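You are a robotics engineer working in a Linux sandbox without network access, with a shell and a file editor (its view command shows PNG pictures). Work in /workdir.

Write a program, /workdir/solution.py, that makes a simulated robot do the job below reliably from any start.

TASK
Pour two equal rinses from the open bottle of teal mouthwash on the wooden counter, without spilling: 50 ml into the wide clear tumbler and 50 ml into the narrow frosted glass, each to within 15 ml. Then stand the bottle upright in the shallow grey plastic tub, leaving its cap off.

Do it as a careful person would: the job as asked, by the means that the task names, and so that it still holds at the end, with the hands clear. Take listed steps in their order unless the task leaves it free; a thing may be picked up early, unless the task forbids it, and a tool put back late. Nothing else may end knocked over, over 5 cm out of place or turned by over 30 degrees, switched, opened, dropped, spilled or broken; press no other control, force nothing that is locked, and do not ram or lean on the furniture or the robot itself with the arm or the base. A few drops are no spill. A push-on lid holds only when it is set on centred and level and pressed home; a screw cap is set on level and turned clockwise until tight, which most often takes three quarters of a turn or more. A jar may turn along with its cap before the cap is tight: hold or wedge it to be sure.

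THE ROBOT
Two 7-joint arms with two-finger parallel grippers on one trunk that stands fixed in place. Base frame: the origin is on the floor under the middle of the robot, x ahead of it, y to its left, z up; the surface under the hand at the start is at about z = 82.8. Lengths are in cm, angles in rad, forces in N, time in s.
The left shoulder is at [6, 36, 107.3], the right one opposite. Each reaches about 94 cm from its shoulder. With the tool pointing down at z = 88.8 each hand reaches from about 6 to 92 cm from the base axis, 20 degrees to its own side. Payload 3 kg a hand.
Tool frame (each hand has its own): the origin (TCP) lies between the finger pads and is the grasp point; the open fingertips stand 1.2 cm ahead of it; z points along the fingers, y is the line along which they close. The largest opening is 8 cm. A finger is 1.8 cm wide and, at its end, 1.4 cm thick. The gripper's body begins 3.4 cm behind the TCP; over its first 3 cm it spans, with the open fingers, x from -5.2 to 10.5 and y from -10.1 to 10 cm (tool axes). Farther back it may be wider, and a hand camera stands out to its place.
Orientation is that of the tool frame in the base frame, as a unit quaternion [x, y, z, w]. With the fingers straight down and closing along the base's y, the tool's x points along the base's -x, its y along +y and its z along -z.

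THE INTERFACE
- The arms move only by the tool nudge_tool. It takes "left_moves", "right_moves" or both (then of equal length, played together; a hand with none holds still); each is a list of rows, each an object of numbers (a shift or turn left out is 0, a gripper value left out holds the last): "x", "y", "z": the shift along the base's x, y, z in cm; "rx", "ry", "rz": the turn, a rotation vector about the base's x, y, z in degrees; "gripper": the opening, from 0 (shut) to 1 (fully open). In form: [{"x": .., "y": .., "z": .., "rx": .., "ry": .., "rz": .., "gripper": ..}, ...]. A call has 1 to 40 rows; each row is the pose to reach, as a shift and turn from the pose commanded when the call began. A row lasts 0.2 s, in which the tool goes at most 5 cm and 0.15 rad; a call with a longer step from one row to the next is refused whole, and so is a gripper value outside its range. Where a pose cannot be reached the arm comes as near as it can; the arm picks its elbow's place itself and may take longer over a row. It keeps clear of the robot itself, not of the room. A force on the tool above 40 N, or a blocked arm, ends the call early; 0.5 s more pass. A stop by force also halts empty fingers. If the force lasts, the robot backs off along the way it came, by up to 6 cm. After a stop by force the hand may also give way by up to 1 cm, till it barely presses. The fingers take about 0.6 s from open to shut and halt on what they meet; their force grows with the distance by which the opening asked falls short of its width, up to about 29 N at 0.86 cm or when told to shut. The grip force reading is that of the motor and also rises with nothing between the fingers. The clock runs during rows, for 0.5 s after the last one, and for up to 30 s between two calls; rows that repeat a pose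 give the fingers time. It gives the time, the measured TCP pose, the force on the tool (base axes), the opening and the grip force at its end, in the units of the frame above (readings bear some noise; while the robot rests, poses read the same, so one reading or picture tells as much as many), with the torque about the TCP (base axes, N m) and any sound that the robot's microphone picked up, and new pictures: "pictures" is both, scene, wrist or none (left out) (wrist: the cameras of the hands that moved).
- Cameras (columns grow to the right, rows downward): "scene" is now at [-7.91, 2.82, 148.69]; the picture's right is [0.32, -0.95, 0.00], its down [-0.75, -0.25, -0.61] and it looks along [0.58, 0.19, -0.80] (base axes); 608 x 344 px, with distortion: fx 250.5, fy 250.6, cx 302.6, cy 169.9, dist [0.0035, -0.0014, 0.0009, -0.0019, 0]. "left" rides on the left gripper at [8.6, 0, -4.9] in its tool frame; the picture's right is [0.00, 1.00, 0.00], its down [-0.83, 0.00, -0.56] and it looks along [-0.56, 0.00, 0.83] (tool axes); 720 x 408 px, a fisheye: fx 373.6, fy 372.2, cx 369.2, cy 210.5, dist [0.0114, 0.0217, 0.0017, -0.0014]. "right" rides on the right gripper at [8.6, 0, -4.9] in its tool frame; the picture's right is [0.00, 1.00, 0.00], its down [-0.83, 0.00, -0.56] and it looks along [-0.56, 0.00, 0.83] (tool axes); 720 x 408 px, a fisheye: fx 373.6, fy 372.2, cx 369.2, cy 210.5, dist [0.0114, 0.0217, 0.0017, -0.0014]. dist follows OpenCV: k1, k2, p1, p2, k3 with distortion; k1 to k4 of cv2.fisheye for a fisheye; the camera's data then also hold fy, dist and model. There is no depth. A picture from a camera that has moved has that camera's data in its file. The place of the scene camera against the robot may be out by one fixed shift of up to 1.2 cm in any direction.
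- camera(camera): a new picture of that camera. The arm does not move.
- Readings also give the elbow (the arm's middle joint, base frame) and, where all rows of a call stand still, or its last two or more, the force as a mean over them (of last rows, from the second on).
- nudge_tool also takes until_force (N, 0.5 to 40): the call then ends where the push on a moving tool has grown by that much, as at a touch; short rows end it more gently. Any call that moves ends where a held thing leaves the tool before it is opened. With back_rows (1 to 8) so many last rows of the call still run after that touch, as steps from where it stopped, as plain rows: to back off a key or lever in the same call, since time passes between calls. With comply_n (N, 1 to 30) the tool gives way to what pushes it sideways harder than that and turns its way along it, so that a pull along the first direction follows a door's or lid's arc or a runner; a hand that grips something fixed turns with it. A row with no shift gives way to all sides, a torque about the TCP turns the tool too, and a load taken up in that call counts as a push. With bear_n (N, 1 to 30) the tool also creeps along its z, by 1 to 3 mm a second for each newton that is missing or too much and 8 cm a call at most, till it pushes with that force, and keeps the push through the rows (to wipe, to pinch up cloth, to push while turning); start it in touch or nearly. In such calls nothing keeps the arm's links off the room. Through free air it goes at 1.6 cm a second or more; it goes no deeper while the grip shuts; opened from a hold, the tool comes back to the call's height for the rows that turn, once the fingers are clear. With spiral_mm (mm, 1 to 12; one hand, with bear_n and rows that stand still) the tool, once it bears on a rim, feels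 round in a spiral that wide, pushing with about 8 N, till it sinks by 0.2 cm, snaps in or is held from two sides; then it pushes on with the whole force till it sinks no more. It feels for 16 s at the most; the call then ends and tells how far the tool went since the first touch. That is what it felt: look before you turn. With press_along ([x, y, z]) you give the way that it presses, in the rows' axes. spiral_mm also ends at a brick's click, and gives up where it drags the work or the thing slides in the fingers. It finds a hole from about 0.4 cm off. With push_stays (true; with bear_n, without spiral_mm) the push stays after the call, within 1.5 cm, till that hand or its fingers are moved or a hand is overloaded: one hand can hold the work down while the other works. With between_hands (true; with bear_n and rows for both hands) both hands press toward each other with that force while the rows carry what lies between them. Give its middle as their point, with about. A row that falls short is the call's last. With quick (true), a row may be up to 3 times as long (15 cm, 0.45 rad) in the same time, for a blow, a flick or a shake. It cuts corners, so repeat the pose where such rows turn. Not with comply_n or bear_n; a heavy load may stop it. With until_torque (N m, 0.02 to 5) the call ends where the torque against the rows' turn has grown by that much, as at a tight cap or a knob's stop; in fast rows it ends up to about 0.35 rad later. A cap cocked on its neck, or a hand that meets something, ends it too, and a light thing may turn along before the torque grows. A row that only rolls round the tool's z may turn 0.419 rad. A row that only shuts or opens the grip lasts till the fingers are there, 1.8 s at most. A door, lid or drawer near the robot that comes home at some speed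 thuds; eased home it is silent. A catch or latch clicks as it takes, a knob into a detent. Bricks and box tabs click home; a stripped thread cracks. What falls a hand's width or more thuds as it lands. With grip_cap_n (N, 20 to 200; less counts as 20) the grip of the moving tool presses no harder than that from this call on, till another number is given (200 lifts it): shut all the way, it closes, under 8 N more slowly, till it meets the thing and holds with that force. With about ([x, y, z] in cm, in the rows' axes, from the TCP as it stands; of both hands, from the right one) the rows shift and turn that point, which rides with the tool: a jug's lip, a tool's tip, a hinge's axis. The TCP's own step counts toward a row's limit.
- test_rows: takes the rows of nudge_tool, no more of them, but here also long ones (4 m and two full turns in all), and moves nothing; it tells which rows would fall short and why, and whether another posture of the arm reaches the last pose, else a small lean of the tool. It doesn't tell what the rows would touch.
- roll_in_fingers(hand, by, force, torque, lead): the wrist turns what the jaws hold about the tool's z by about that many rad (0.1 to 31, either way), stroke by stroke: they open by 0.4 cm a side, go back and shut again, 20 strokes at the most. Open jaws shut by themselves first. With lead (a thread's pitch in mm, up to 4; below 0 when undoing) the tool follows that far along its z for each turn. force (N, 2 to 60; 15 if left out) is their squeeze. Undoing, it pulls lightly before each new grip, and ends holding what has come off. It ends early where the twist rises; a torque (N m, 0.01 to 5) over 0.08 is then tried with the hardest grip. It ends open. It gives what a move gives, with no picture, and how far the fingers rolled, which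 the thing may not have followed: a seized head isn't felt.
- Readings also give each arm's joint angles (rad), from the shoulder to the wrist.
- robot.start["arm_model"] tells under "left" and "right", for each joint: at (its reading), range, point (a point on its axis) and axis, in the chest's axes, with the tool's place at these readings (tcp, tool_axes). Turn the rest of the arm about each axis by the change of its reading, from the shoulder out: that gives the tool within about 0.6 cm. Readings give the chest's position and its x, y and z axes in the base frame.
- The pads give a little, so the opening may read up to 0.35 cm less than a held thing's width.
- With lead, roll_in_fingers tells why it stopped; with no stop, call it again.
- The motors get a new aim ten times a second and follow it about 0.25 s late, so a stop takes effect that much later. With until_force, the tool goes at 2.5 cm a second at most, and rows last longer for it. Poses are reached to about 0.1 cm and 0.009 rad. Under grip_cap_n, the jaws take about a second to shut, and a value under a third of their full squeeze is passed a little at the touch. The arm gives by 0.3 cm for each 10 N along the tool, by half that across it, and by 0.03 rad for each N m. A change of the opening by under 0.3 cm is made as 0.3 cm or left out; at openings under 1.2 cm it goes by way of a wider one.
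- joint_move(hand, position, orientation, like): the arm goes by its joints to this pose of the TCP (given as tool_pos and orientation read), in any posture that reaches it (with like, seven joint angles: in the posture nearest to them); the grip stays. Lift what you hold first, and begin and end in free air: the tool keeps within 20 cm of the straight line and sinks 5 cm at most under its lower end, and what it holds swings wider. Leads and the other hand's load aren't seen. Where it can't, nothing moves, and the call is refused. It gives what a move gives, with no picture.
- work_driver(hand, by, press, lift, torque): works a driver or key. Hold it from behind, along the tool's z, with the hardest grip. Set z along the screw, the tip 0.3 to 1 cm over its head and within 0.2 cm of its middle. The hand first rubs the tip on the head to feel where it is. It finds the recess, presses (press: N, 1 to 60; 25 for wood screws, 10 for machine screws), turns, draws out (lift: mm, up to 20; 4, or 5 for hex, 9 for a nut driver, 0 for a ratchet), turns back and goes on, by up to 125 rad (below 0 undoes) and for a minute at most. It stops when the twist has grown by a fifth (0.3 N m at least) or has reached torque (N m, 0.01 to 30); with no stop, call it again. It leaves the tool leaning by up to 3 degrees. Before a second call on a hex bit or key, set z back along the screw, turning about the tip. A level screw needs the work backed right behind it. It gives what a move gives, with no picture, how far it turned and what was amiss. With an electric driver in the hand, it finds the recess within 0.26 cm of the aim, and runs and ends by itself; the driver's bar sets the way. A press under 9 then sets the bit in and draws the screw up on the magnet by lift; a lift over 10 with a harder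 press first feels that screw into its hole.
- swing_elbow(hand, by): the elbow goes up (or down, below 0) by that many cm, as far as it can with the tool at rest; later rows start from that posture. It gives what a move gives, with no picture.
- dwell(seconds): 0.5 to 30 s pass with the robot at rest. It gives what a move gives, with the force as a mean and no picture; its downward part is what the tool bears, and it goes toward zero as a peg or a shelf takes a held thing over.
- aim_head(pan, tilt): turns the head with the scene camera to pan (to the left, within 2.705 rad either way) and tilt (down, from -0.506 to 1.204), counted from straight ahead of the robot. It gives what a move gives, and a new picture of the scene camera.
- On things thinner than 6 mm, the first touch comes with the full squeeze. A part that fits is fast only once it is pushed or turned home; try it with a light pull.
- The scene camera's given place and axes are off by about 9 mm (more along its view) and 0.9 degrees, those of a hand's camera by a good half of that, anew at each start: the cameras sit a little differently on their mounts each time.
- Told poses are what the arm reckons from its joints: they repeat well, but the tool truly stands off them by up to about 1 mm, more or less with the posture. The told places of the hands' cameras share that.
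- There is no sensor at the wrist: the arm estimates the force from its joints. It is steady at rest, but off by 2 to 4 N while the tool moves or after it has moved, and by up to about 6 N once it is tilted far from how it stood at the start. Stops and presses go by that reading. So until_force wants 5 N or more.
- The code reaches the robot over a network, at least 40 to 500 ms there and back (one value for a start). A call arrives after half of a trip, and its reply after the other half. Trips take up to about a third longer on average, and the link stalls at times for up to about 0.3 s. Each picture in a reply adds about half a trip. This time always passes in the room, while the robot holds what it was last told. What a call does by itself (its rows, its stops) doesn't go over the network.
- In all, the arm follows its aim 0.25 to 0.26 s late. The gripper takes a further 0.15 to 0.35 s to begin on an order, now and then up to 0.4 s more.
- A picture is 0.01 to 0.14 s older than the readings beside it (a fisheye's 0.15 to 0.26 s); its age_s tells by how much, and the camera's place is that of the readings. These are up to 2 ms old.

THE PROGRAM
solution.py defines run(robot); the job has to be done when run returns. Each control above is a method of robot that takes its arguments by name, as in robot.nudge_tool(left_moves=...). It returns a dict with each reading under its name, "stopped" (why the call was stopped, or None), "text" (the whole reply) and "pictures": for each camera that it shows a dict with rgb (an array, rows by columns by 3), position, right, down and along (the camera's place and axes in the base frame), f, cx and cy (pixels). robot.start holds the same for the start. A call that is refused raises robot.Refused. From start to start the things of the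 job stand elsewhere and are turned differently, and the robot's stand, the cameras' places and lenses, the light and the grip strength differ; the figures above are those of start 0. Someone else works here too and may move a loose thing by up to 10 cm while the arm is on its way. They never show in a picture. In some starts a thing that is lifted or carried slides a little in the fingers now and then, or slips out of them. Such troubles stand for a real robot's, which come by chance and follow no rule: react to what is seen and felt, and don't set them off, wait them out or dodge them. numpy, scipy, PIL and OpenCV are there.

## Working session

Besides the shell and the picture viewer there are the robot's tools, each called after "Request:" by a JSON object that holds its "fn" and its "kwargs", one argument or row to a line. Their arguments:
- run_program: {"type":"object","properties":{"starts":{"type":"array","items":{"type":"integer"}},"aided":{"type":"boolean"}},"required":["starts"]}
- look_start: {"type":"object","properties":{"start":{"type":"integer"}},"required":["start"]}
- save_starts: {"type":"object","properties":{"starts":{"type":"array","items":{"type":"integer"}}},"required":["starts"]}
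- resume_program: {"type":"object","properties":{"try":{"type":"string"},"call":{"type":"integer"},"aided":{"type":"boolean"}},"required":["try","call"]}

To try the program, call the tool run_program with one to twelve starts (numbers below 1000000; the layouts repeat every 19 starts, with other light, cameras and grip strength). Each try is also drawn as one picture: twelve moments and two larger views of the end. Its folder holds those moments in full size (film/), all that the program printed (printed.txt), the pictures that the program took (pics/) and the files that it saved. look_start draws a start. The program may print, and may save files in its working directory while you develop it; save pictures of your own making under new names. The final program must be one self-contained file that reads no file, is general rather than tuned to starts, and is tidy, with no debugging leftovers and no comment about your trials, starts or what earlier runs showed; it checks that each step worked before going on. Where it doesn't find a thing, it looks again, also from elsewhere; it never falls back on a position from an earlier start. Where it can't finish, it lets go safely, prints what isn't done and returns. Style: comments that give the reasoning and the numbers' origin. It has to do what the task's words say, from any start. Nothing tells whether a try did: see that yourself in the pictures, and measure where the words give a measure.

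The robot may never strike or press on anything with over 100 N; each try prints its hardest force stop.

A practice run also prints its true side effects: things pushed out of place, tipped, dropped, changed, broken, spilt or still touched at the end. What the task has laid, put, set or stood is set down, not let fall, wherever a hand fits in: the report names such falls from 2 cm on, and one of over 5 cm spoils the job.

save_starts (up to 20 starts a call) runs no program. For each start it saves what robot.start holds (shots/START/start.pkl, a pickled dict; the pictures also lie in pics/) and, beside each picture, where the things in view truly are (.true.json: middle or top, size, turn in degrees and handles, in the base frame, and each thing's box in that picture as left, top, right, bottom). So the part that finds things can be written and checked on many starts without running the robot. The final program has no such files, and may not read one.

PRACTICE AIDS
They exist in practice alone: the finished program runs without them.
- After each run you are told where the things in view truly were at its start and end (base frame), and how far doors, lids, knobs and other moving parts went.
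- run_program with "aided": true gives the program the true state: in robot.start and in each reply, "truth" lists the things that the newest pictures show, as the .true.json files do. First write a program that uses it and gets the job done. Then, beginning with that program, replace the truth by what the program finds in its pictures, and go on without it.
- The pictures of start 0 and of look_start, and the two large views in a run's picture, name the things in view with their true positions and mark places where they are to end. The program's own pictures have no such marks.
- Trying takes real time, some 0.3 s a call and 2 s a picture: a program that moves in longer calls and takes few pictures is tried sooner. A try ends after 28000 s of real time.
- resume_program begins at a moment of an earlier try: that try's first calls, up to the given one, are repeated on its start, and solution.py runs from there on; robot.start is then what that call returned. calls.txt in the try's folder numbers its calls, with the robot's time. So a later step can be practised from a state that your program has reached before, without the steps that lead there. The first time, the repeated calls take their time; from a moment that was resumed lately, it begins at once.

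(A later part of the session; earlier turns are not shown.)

View /tmp/m.png

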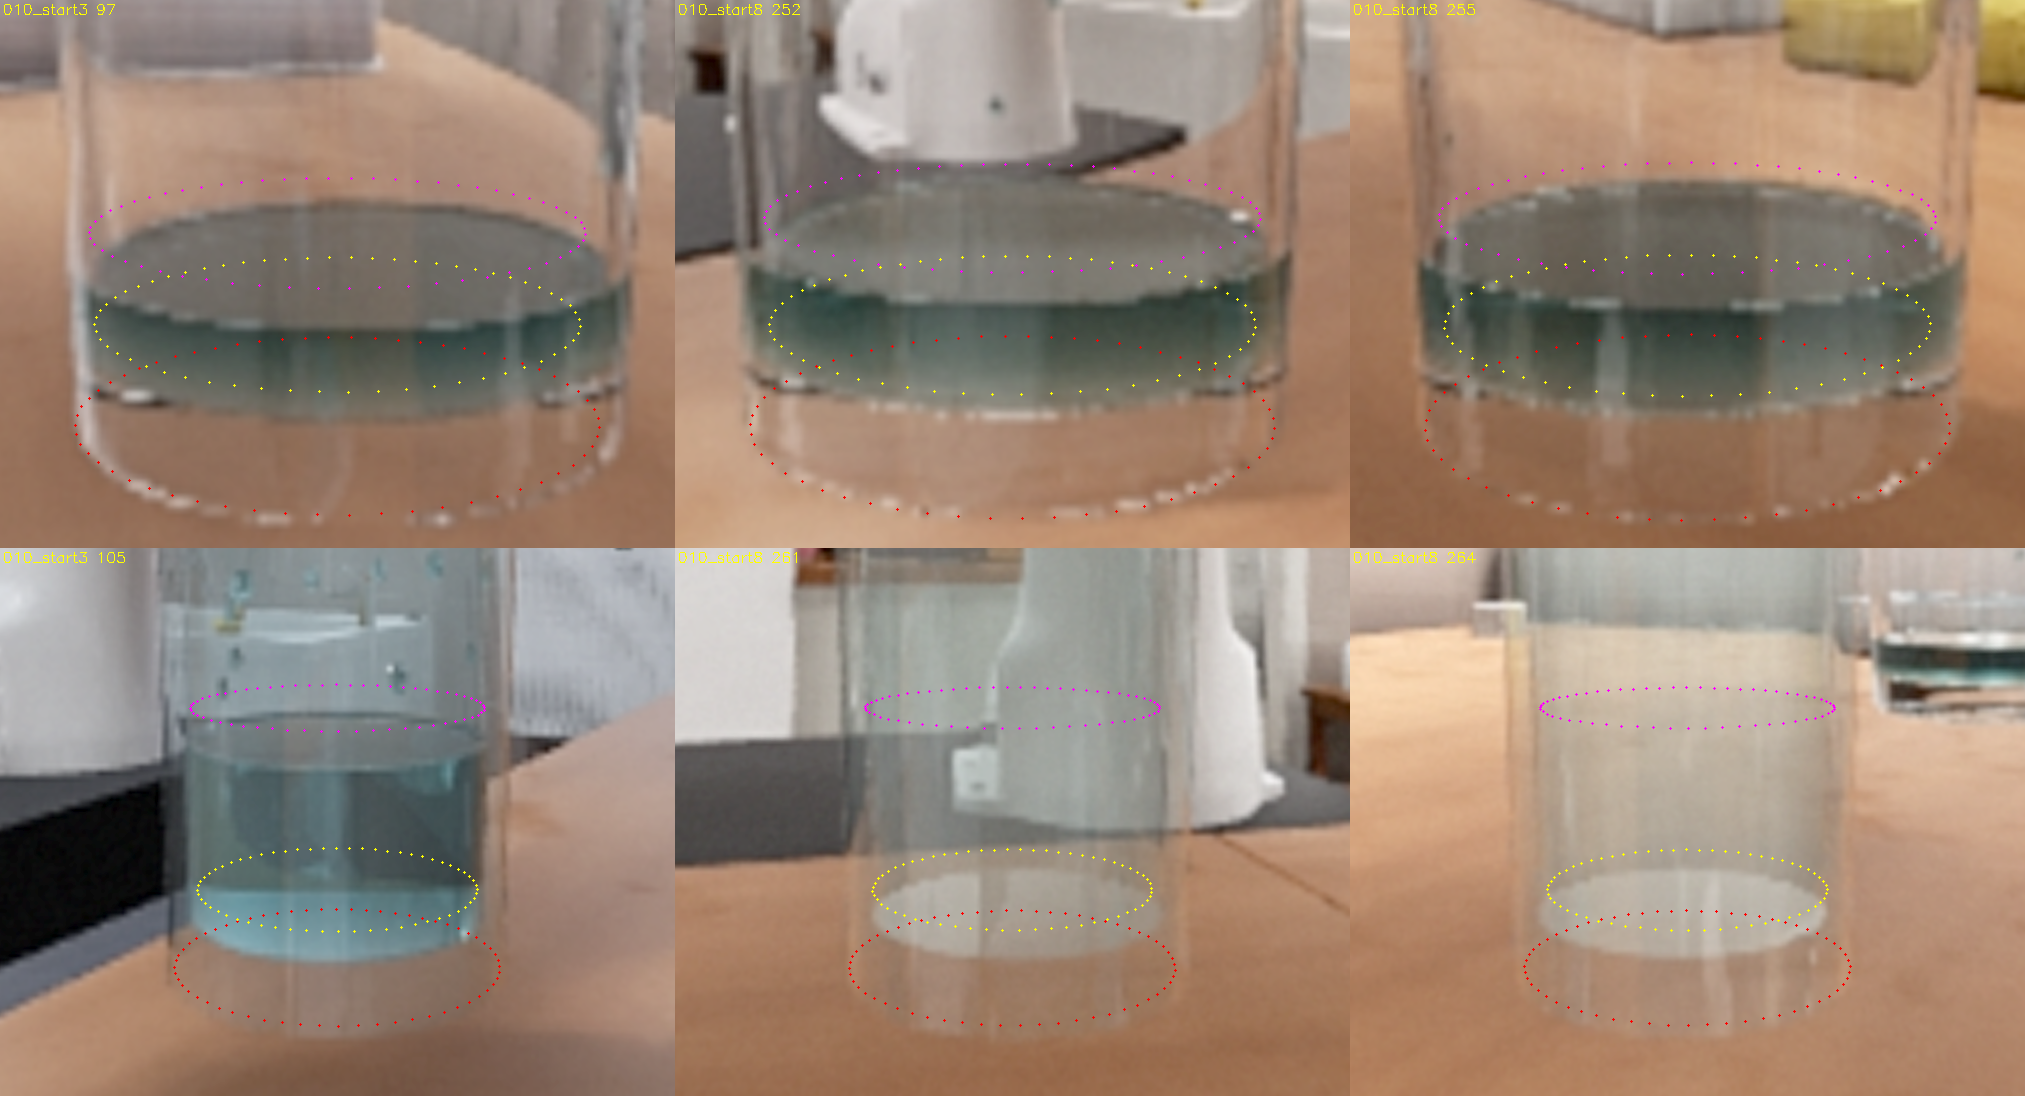

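```bash
cd /workdir; ls; ls dev dev/parts; wc -l dev/parts/*
```

```text
dev
pics
runs
shots
solution.py
start0
dev:
__pycache__
build.sh
data.py
layouts.pkl
lib.py
mont.py
parts
study.py
t1.py
t10.py
t11.py
t12.py
t13.py
t14.py
t15.py
t16.py
t17.py
t18.py
t19.py
t2.py
t20.py
t21.py
t22.py
t23.py
t3.py
t4.py
t5.py
t6.py
t7.py
t8.py
t9.py
tail.py

dev/parts:
10_head.py
20_see.py
25_find.py
30_room.py
40_arm.py
50_plan.py
60_drive.py
70_job.py
  192 dev/parts/10_head.py
  136 dev/parts/20_see.py
  147 dev/parts/25_find.py
   57 dev/parts/30_room.py
  166 dev/parts/40_arm.py
  123 dev/parts/50_plan.py
   80 dev/parts/60_drive.py
  465 dev/parts/70_job.py
 1366 total
```

```bash
cd /workdir; cat dev/parts/10_head.py dev/parts/20_see.py
```

```text
"""Pour 50 ml of mouthwash into each of two glasses, then stand the bottle in the tub.

Both hand cameras first survey the counter; the rims that they see also correct the
cameras' mounts.  One hand then takes the flask by its flat faces and tips it forward in
small steps while the other hand's camera reads the level in the glass.  Where one grip or
one arm cannot do the next step, the bottle is stood on free wood and taken anew.

Lengths are in cm, volumes in ml, angles in degrees unless a name or comment says rad.
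A pose is a 4 x 4 matrix; most functions take whole arrays of them.
"""
import itertools
from collections import Counter, namedtuple

import cv2
import numpy as np
from scipy import ndimage, optimize
from scipy.spatial.transform import Rotation

TOP = 82.8                      # height of the counter, from the robot's description
UP = np.array([0.0, 0.0, 1.0])
SIDE = {'left': 1, 'right': -1}
OTHER = {'left': 'right', 'right': 'left'}
COUNTER = (30, -55), (108, 45)  # the part of the counter that the hands can work on
RINSE = 50.0

# Sizes of the things, measured in rectified close-ups.  Heights count from the counter.
# The flask's section is a superellipse of power 4; the rows are (height, half width), and
# its half thickness is FLASK_FLAT times its half width.  A round white collar rings the neck.
FLASK = np.array([(0.0, 3.6), (0.3, 3.8), (9.6, 3.8), (10.4, 3.55), (12.4, 1.4), (14.6, 1.4)])
FLASK_FLAT = 4.2 / 7.6
FLASK_WALL, FLASK_FLOOR = 0.12, 0.2
FLASK_SECTION = 27.3            # of its hollow, in square cm
COLLAR_HEIGHT = 12.55
TUB_FLOOR = 0.4
# Each thing as an obstacle: half length, half width, radius of its corners, height.
SOLIDS = {'tub': (8.0, 4.0, 1.0, 2.8), 'tumbler': (4.0, 4.0, 4.0, 9.2),
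          'bottle': (3.8, 2.1, 1.5, 14.6), 'glass': (2.5, 2.5, 2.5, 10.5)}
# What is looked for in pictures: the height of each thing's rim and the radii of its edges.
RIMS = {'tub': (2.5, None), 'tumbler': (9.15, (3.7, 3.95)),
        'bottle': (COLLAR_HEIGHT, (1.34, 1.66)), 'glass': (10.5, (2.3, 2.5))}
# The hollow of each glass: height of its floor, radius there, growth of the radius per cm.
HOLLOWS = {'tumbler': (0.9, 3.2, 0.06), 'glass': (0.9, 2.0, 0.03)}

Thing = namedtuple('Thing', 'place yaw')


class Unfinished(Exception):
    """The job cannot go on; the text says why."""


class Setback(Exception):
    """A step did not go as planned and has to be planned anew; the text says what was noticed."""


class Missing(Setback):
    """The named thing is not where it was."""

    def __init__(self, name, where='where it was'):
        super().__init__(f'the {name} is not {where}')
        self.name = name


# ---------------------------------------------------------------------------- geometry

def norm(v):
    return np.linalg.norm(v, axis=-1)


def unit(v):
    return v / (norm(v)[..., None] + 1e-12)


def dot(a, b):
    return (a * b).sum(-1)


def across(v, axis):
    """The part of v at right angles to the axis."""
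    return v - axis * dot(v, axis)[..., None]


def heading(azimuth):
    a = np.radians(azimuth)
    return np.stack([np.cos(a), np.sin(a), 0 * a], -1)


def azimuth_of(v):
    return np.degrees(np.arctan2(v[..., 1], v[..., 0]))


def wrap(angle, period=360.0):
    return (angle + period / 2) % period - period / 2


def grid(*values):
    """All combinations of the values, as one flat array for each."""
    return [v.ravel() for v in np.meshgrid(*(np.array(v, float) for v in values), indexing='ij')]


def turn(vector):
    """Rotation matrices of rotation vectors."""
    v = np.asarray(vector, float)
    return Rotation.from_rotvec(v.reshape(-1, 3), degrees=True).as_matrix().reshape(v.shape + (3,))


def turn_of(matrix):
    return Rotation.from_matrix(matrix).as_rotvec(degrees=True)


def about(axis, angle):
    """Rotation matrices about the y (1) or z (2) axis."""
    return turn(np.multiply.outer(angle, np.eye(3)[axis]))


def apply(matrix, points):
    """Turn the points (k, 3) by each of the matrices (..., 3, 3)."""
    return points @ np.swapaxes(matrix, -1, -2)


def pose(place, axes):
    out = np.zeros(np.broadcast_shapes(np.shape(place)[:-1], axes.shape[:-2]) + (4, 4))
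    out[..., :3, :3], out[..., :3, 3], out[..., 3, 3] = axes, place, 1
    return out


def place_of(poses):
    return poses[..., :3, 3]


def axes_of(poses):
    return poses[..., :3, :3]


def shifted(poses, by):
    return pose(place_of(poses) + by, axes_of(poses))


def carry(poses, points):
    """Where the points (k, 3) of a body are in each of its poses."""
    return apply(axes_of(poses), points) + place_of(poses)[..., None, :]


def standing(thing):
    return pose(thing.place, about(2, thing.yaw))


def tool_axes(azimuth, pitch):
    """Fingers that point to this azimuth, by pitch below the level, the camera over or ahead of them."""
    return about(2, azimuth) @ about(1, pitch) @ np.array([[0, 0, 1], [0, -1, 0], [1, 0, 0.0]])


def descend(misfit, first, steps, fine):
    """The nearest minimum of a function that has no usable slope."""
    simplex = np.array(first, float) + np.vstack([np.zeros(len(steps)), np.diag(steps)])
    options = dict(initial_simplex=simplex, xatol=fine, fatol=np.inf)
    return optimize.minimize(misfit, simplex[0], method='Nelder-Mead', options=options).x


def superellipse(half_x, half_y, power, count):
    """Points on such an outline in the plane z = 0, about evenly spaced, and their normals."""
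    d = heading(np.arange(count) * 360.0 / count) * [half_x, half_y, 0]
    points = d / ((np.abs(d[:, :2] / [half_x, half_y]) ** power).sum(1) ** (1 / power))[:, None]
    normals = np.sign(points) * np.abs(points) ** (power - 1) / np.array([half_x, half_y, 1]) ** power
    return points, unit(normals)


def flask_ring(height, count=24, inset=0.0):
    half = np.interp(height, *FLASK.T)
    return superellipse(half - inset, half * FLASK_FLAT - inset, 4, count)[0] + height * UP


def rim_outline(name, yaw=0.0):
    """Points on the edges of a thing's rim, about its middle, and their normals."""
    if name == 'tub':
        # A rounded rectangle, with a wall of 0.3 cm; the long side lies along yaw.
        edges = [superellipse(*(np.array(SOLIDS[name][:2]) - wall), 9, 200) for wall in (0.05, 0.35)]
    else:
        edges = [superellipse(r, r, 2, 96) for r in RIMS[name][1]]
    return tuple(apply(about(2, yaw), np.vstack(part)) for part in zip(*edges))


def corner(a, b):
    """Distance from a body, given the distances from two of its faces that meet at right angles."""
    return np.hypot(np.maximum(a, 0), np.maximum(b, 0)) + np.minimum(np.maximum(a, b), 0)


def gap_to(name, thing, points):
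    """Distance of the points from a standing thing; below 0 inside it."""
    length, width, rounding, height = SOLIDS[name]
    local = np.abs((points - thing.place) @ about(2, thing.yaw))
    beside = corner(local[..., 0] - length + rounding, local[..., 1] - width + rounding) - rounding
    return corner(beside, points[..., 2] - TOP - height)


# ---------------------------------------------------------------------------- pictures

class View:
    """A hand camera's picture.  mount, shared by all views of that camera, corrects its told
    pose by a shift (cm) and a turn (degrees) in the camera's own axes."""

    def __init__(self, picture, mount):
        self.rgb = picture['rgb'].astype(np.float32)
        # On this scale a change by the same share counts the same, in light or in shade.
        self.tones = np.log(self.rgb + 20)
        # By what share green exceeds red: about 0.15 on mouthwash, 0 on grey, -0.2 on wood.
        self.tealness = (self.rgb[..., 1] - self.rgb[..., 0]) / (self.rgb[..., 1] + self.rgb[..., 0] + 20)
        self.blurred = {}
        self.mount = mount
        self.told = pose(picture['position'], np.column_stack([picture[k] for k in ('right', 'down', 'along')]))
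        self.focal = np.array([picture['f'], picture['fy']])
        self.middle = np.array([picture['cx'], picture['cy']])
        self.series = np.r_[np.array(picture['dist'])[::-1], 1.0]

    def pose(self):
        return self.told @ pose(self.mount[:3], turn(self.mount[3:]))

    def project(self, points):
        camera = self.pose()
        p = (points - place_of(camera)) @ axes_of(camera)
        radius = np.hypot(p[..., 0], p[..., 1]) + 1e-9
        angle = np.arctan2(radius, p[..., 2])
        stretch = angle * np.polyval(self.series, np.minimum(angle, 1.5) ** 2) / radius
        return p[..., :2] * stretch[..., None] * self.focal + self.middle

    def shows(self, pixels, border=2):
        size = np.array(self.rgb.shape[1::-1])
        return ((pixels > border) & (pixels < size - 1 - border)).all(-1)

    def covered(self, row_sums, points):
        """The sum of an image inside the outline of the convex body with these corners, to a
        fraction of a pixel.  row_sums is the image summed up along its rows (Green's theorem)."""
        hull = cv2.convexHull(self.project(points).astype(np.float32))[:, 0]
        steps = np.roll(hull, -1, 0) - hull
        parts = (np.arange(24) + 0.5) / 24
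        path = hull[:, None] + steps[:, None] * parts[:, None] - [0.5, 0]
        sums = ndimage.map_coordinates(row_sums, [path[..., 1], path[..., 0]], order=1, mode='nearest')
        return float(sums.mean(1) @ steps[:, 1])

    def steps(self, curves, blur):
        """How the tones change across each piece of these curves (n, k, 3), from right to left."""
        pixels = self.project(curves)
        middles = (pixels[:, 1:] + pixels[:, :-1]) / 2
        aside = 1.5 * blur * unit(np.diff(pixels, axis=1))[..., ::-1] * [1, -1]
        image = cv2.GaussianBlur(self.tones, (0, 0), blur) if blur not in self.blurred else self.blurred[blur]
        self.blurred[blur] = image
        return (sample(image, middles + aside) - sample(image, middles - aside)) * self.shows(middles)[..., None]

    def wood(self):
        """Where the picture shows the counter: the hue of most of its orange pixels, in light or
        in shade.  Tiles and basin, even where the wood colours them, are bluer by over 0.08."""
        r, g, b = np.moveaxis(cv2.GaussianBlur(self.rgb, (0, 0), 1.0), -1, 0) + 1
        green, blue = g / r, b / r
        orange = (r > 60) & (green < 0.8) & (blue < 0.6)
        if orange.sum() < 1000:
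            return np.zeros_like(orange)
        return (r > 22) & (np.abs(green - np.median(green[orange])) < 0.08) & (blue < np.median(blue[orange]) + 0.08)


def sample(image, pixels):
    """The image at these pixels (rows, columns, 2)."""
    p = pixels.astype(np.float32)
    return cv2.remap(image, p[..., 0], p[..., 1], cv2.INTER_LINEAR, borderMode=cv2.BORDER_REPLICATE)


class Sheet:
    """A level grid of points with the given spacing: rows run along x, columns along y."""

    def __init__(self, low, high, step):
        self.low, self.step = np.array(low[:2], float), step
        x, y = (np.arange(a, b + step / 2, step) for a, b in zip(low[:2], high[:2]))
        self.xy = np.stack(np.meshgrid(x, y, indexing='ij'), -1)

    def at(self, z):
        return np.dstack([self.xy, np.full(self.xy.shape[:2], z)])

    def within(self, distance, of):
        return norm(self.xy - of[:2]) <= distance

    def peak(self, score):
        """The place and value of the highest score, refined by a parabola."""
        i = np.array(np.unravel_index(np.argmax(score), score.shape))
        value, offset = score[tuple(i)], np.zeros(2)
        for axis, d in enumerate(np.eye(2, dtype=int)):
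            if 0 < i[axis] < score.shape[axis] - 1:
                before, after = score[tuple(i - d)], score[tuple(i + d)]
                offset[axis] = (before - after) / (2 * (before - 2 * value + after) - 1e-9)
        return self.low + (i + offset) * self.step, float(value)


def edge_field(view, points, step):
    """For each point of a grid, (cos, sin) of twice the direction of the edge seen there: of
    length 1 at a clear edge, 0 where there is none.  Doubling the angle makes light and dark
    rims, lines and steps all count alike, as glass shows them on changing backgrounds.
    An edge is clear if the tone changes by more than about 12 % per cm."""
    pixels = view.project(points)
    image = cv2.GaussianBlur(sample(view.tones, pixels), (0, 0), min(0.09 / step, 1.0))
    a, b = (cv2.Sobel(image, cv2.CV_32F, dx, 1 - dx, scale=1 / 8) for dx in (0, 1))
    aa, bb, ab = dot(a, a), dot(b, b), dot(a, b)
    weight = view.shows(pixels) / (aa + bb + (0.12 * step) ** 2)
    return (np.dstack([aa - bb, 2 * ab]) * weight[..., None]).astype(np.float32)


def rim_field(view, sheet, name):
    return edge_field(view, sheet.at(TOP + RIMS[name][0]), sheet.step)


def rim_score(field, sheet, name, yaw=0.0):
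    """For each place, how well the edges follow the thing's rim standing there: up to 1."""
    points, normals = rim_outline(name, yaw)
    reach = int(np.abs(points).max() / sheet.step) + 2
    cells = points[:, :2] / sheet.step + reach
    doubled = heading(2 * azimuth_of(normals))[:, :2] / len(points)
    kernel = np.zeros((2 * reach + 1, 2 * reach + 1, 2), np.float32)
    for neighbour in itertools.product((0, 1), repeat=2):
        cell = np.floor(cells).astype(int) + neighbour
        np.add.at(kernel, tuple(cell.T), doubled * np.prod(1 - np.abs(cells - cell), 1)[:, None])
    return sum(cv2.filter2D(field[..., k], -1, kernel[..., k], borderType=cv2.BORDER_CONSTANT) for k in (0, 1))


def sight(view, name, thing, within):
    """The best match for a thing's rim within that distance of its place: (place, score)."""
    room = within + SOLIDS[name][0] + 2
    sheet = Sheet(thing.place - room, thing.place + room, 0.1)
    score = rim_score(rim_field(view, sheet, name), sheet, name, thing.yaw)
    rough, best = sheet.peak(score * sheet.within(within, thing.place))
    # A blurred rim scores well over a patch of 0.5 cm; the rim stands in the middle of that.
    smooth = ndimage.gaussian_filter(score, 3) * sheet.within(0.6, rough)
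    return np.r_[sheet.peak(smooth)[0], TOP], best
```

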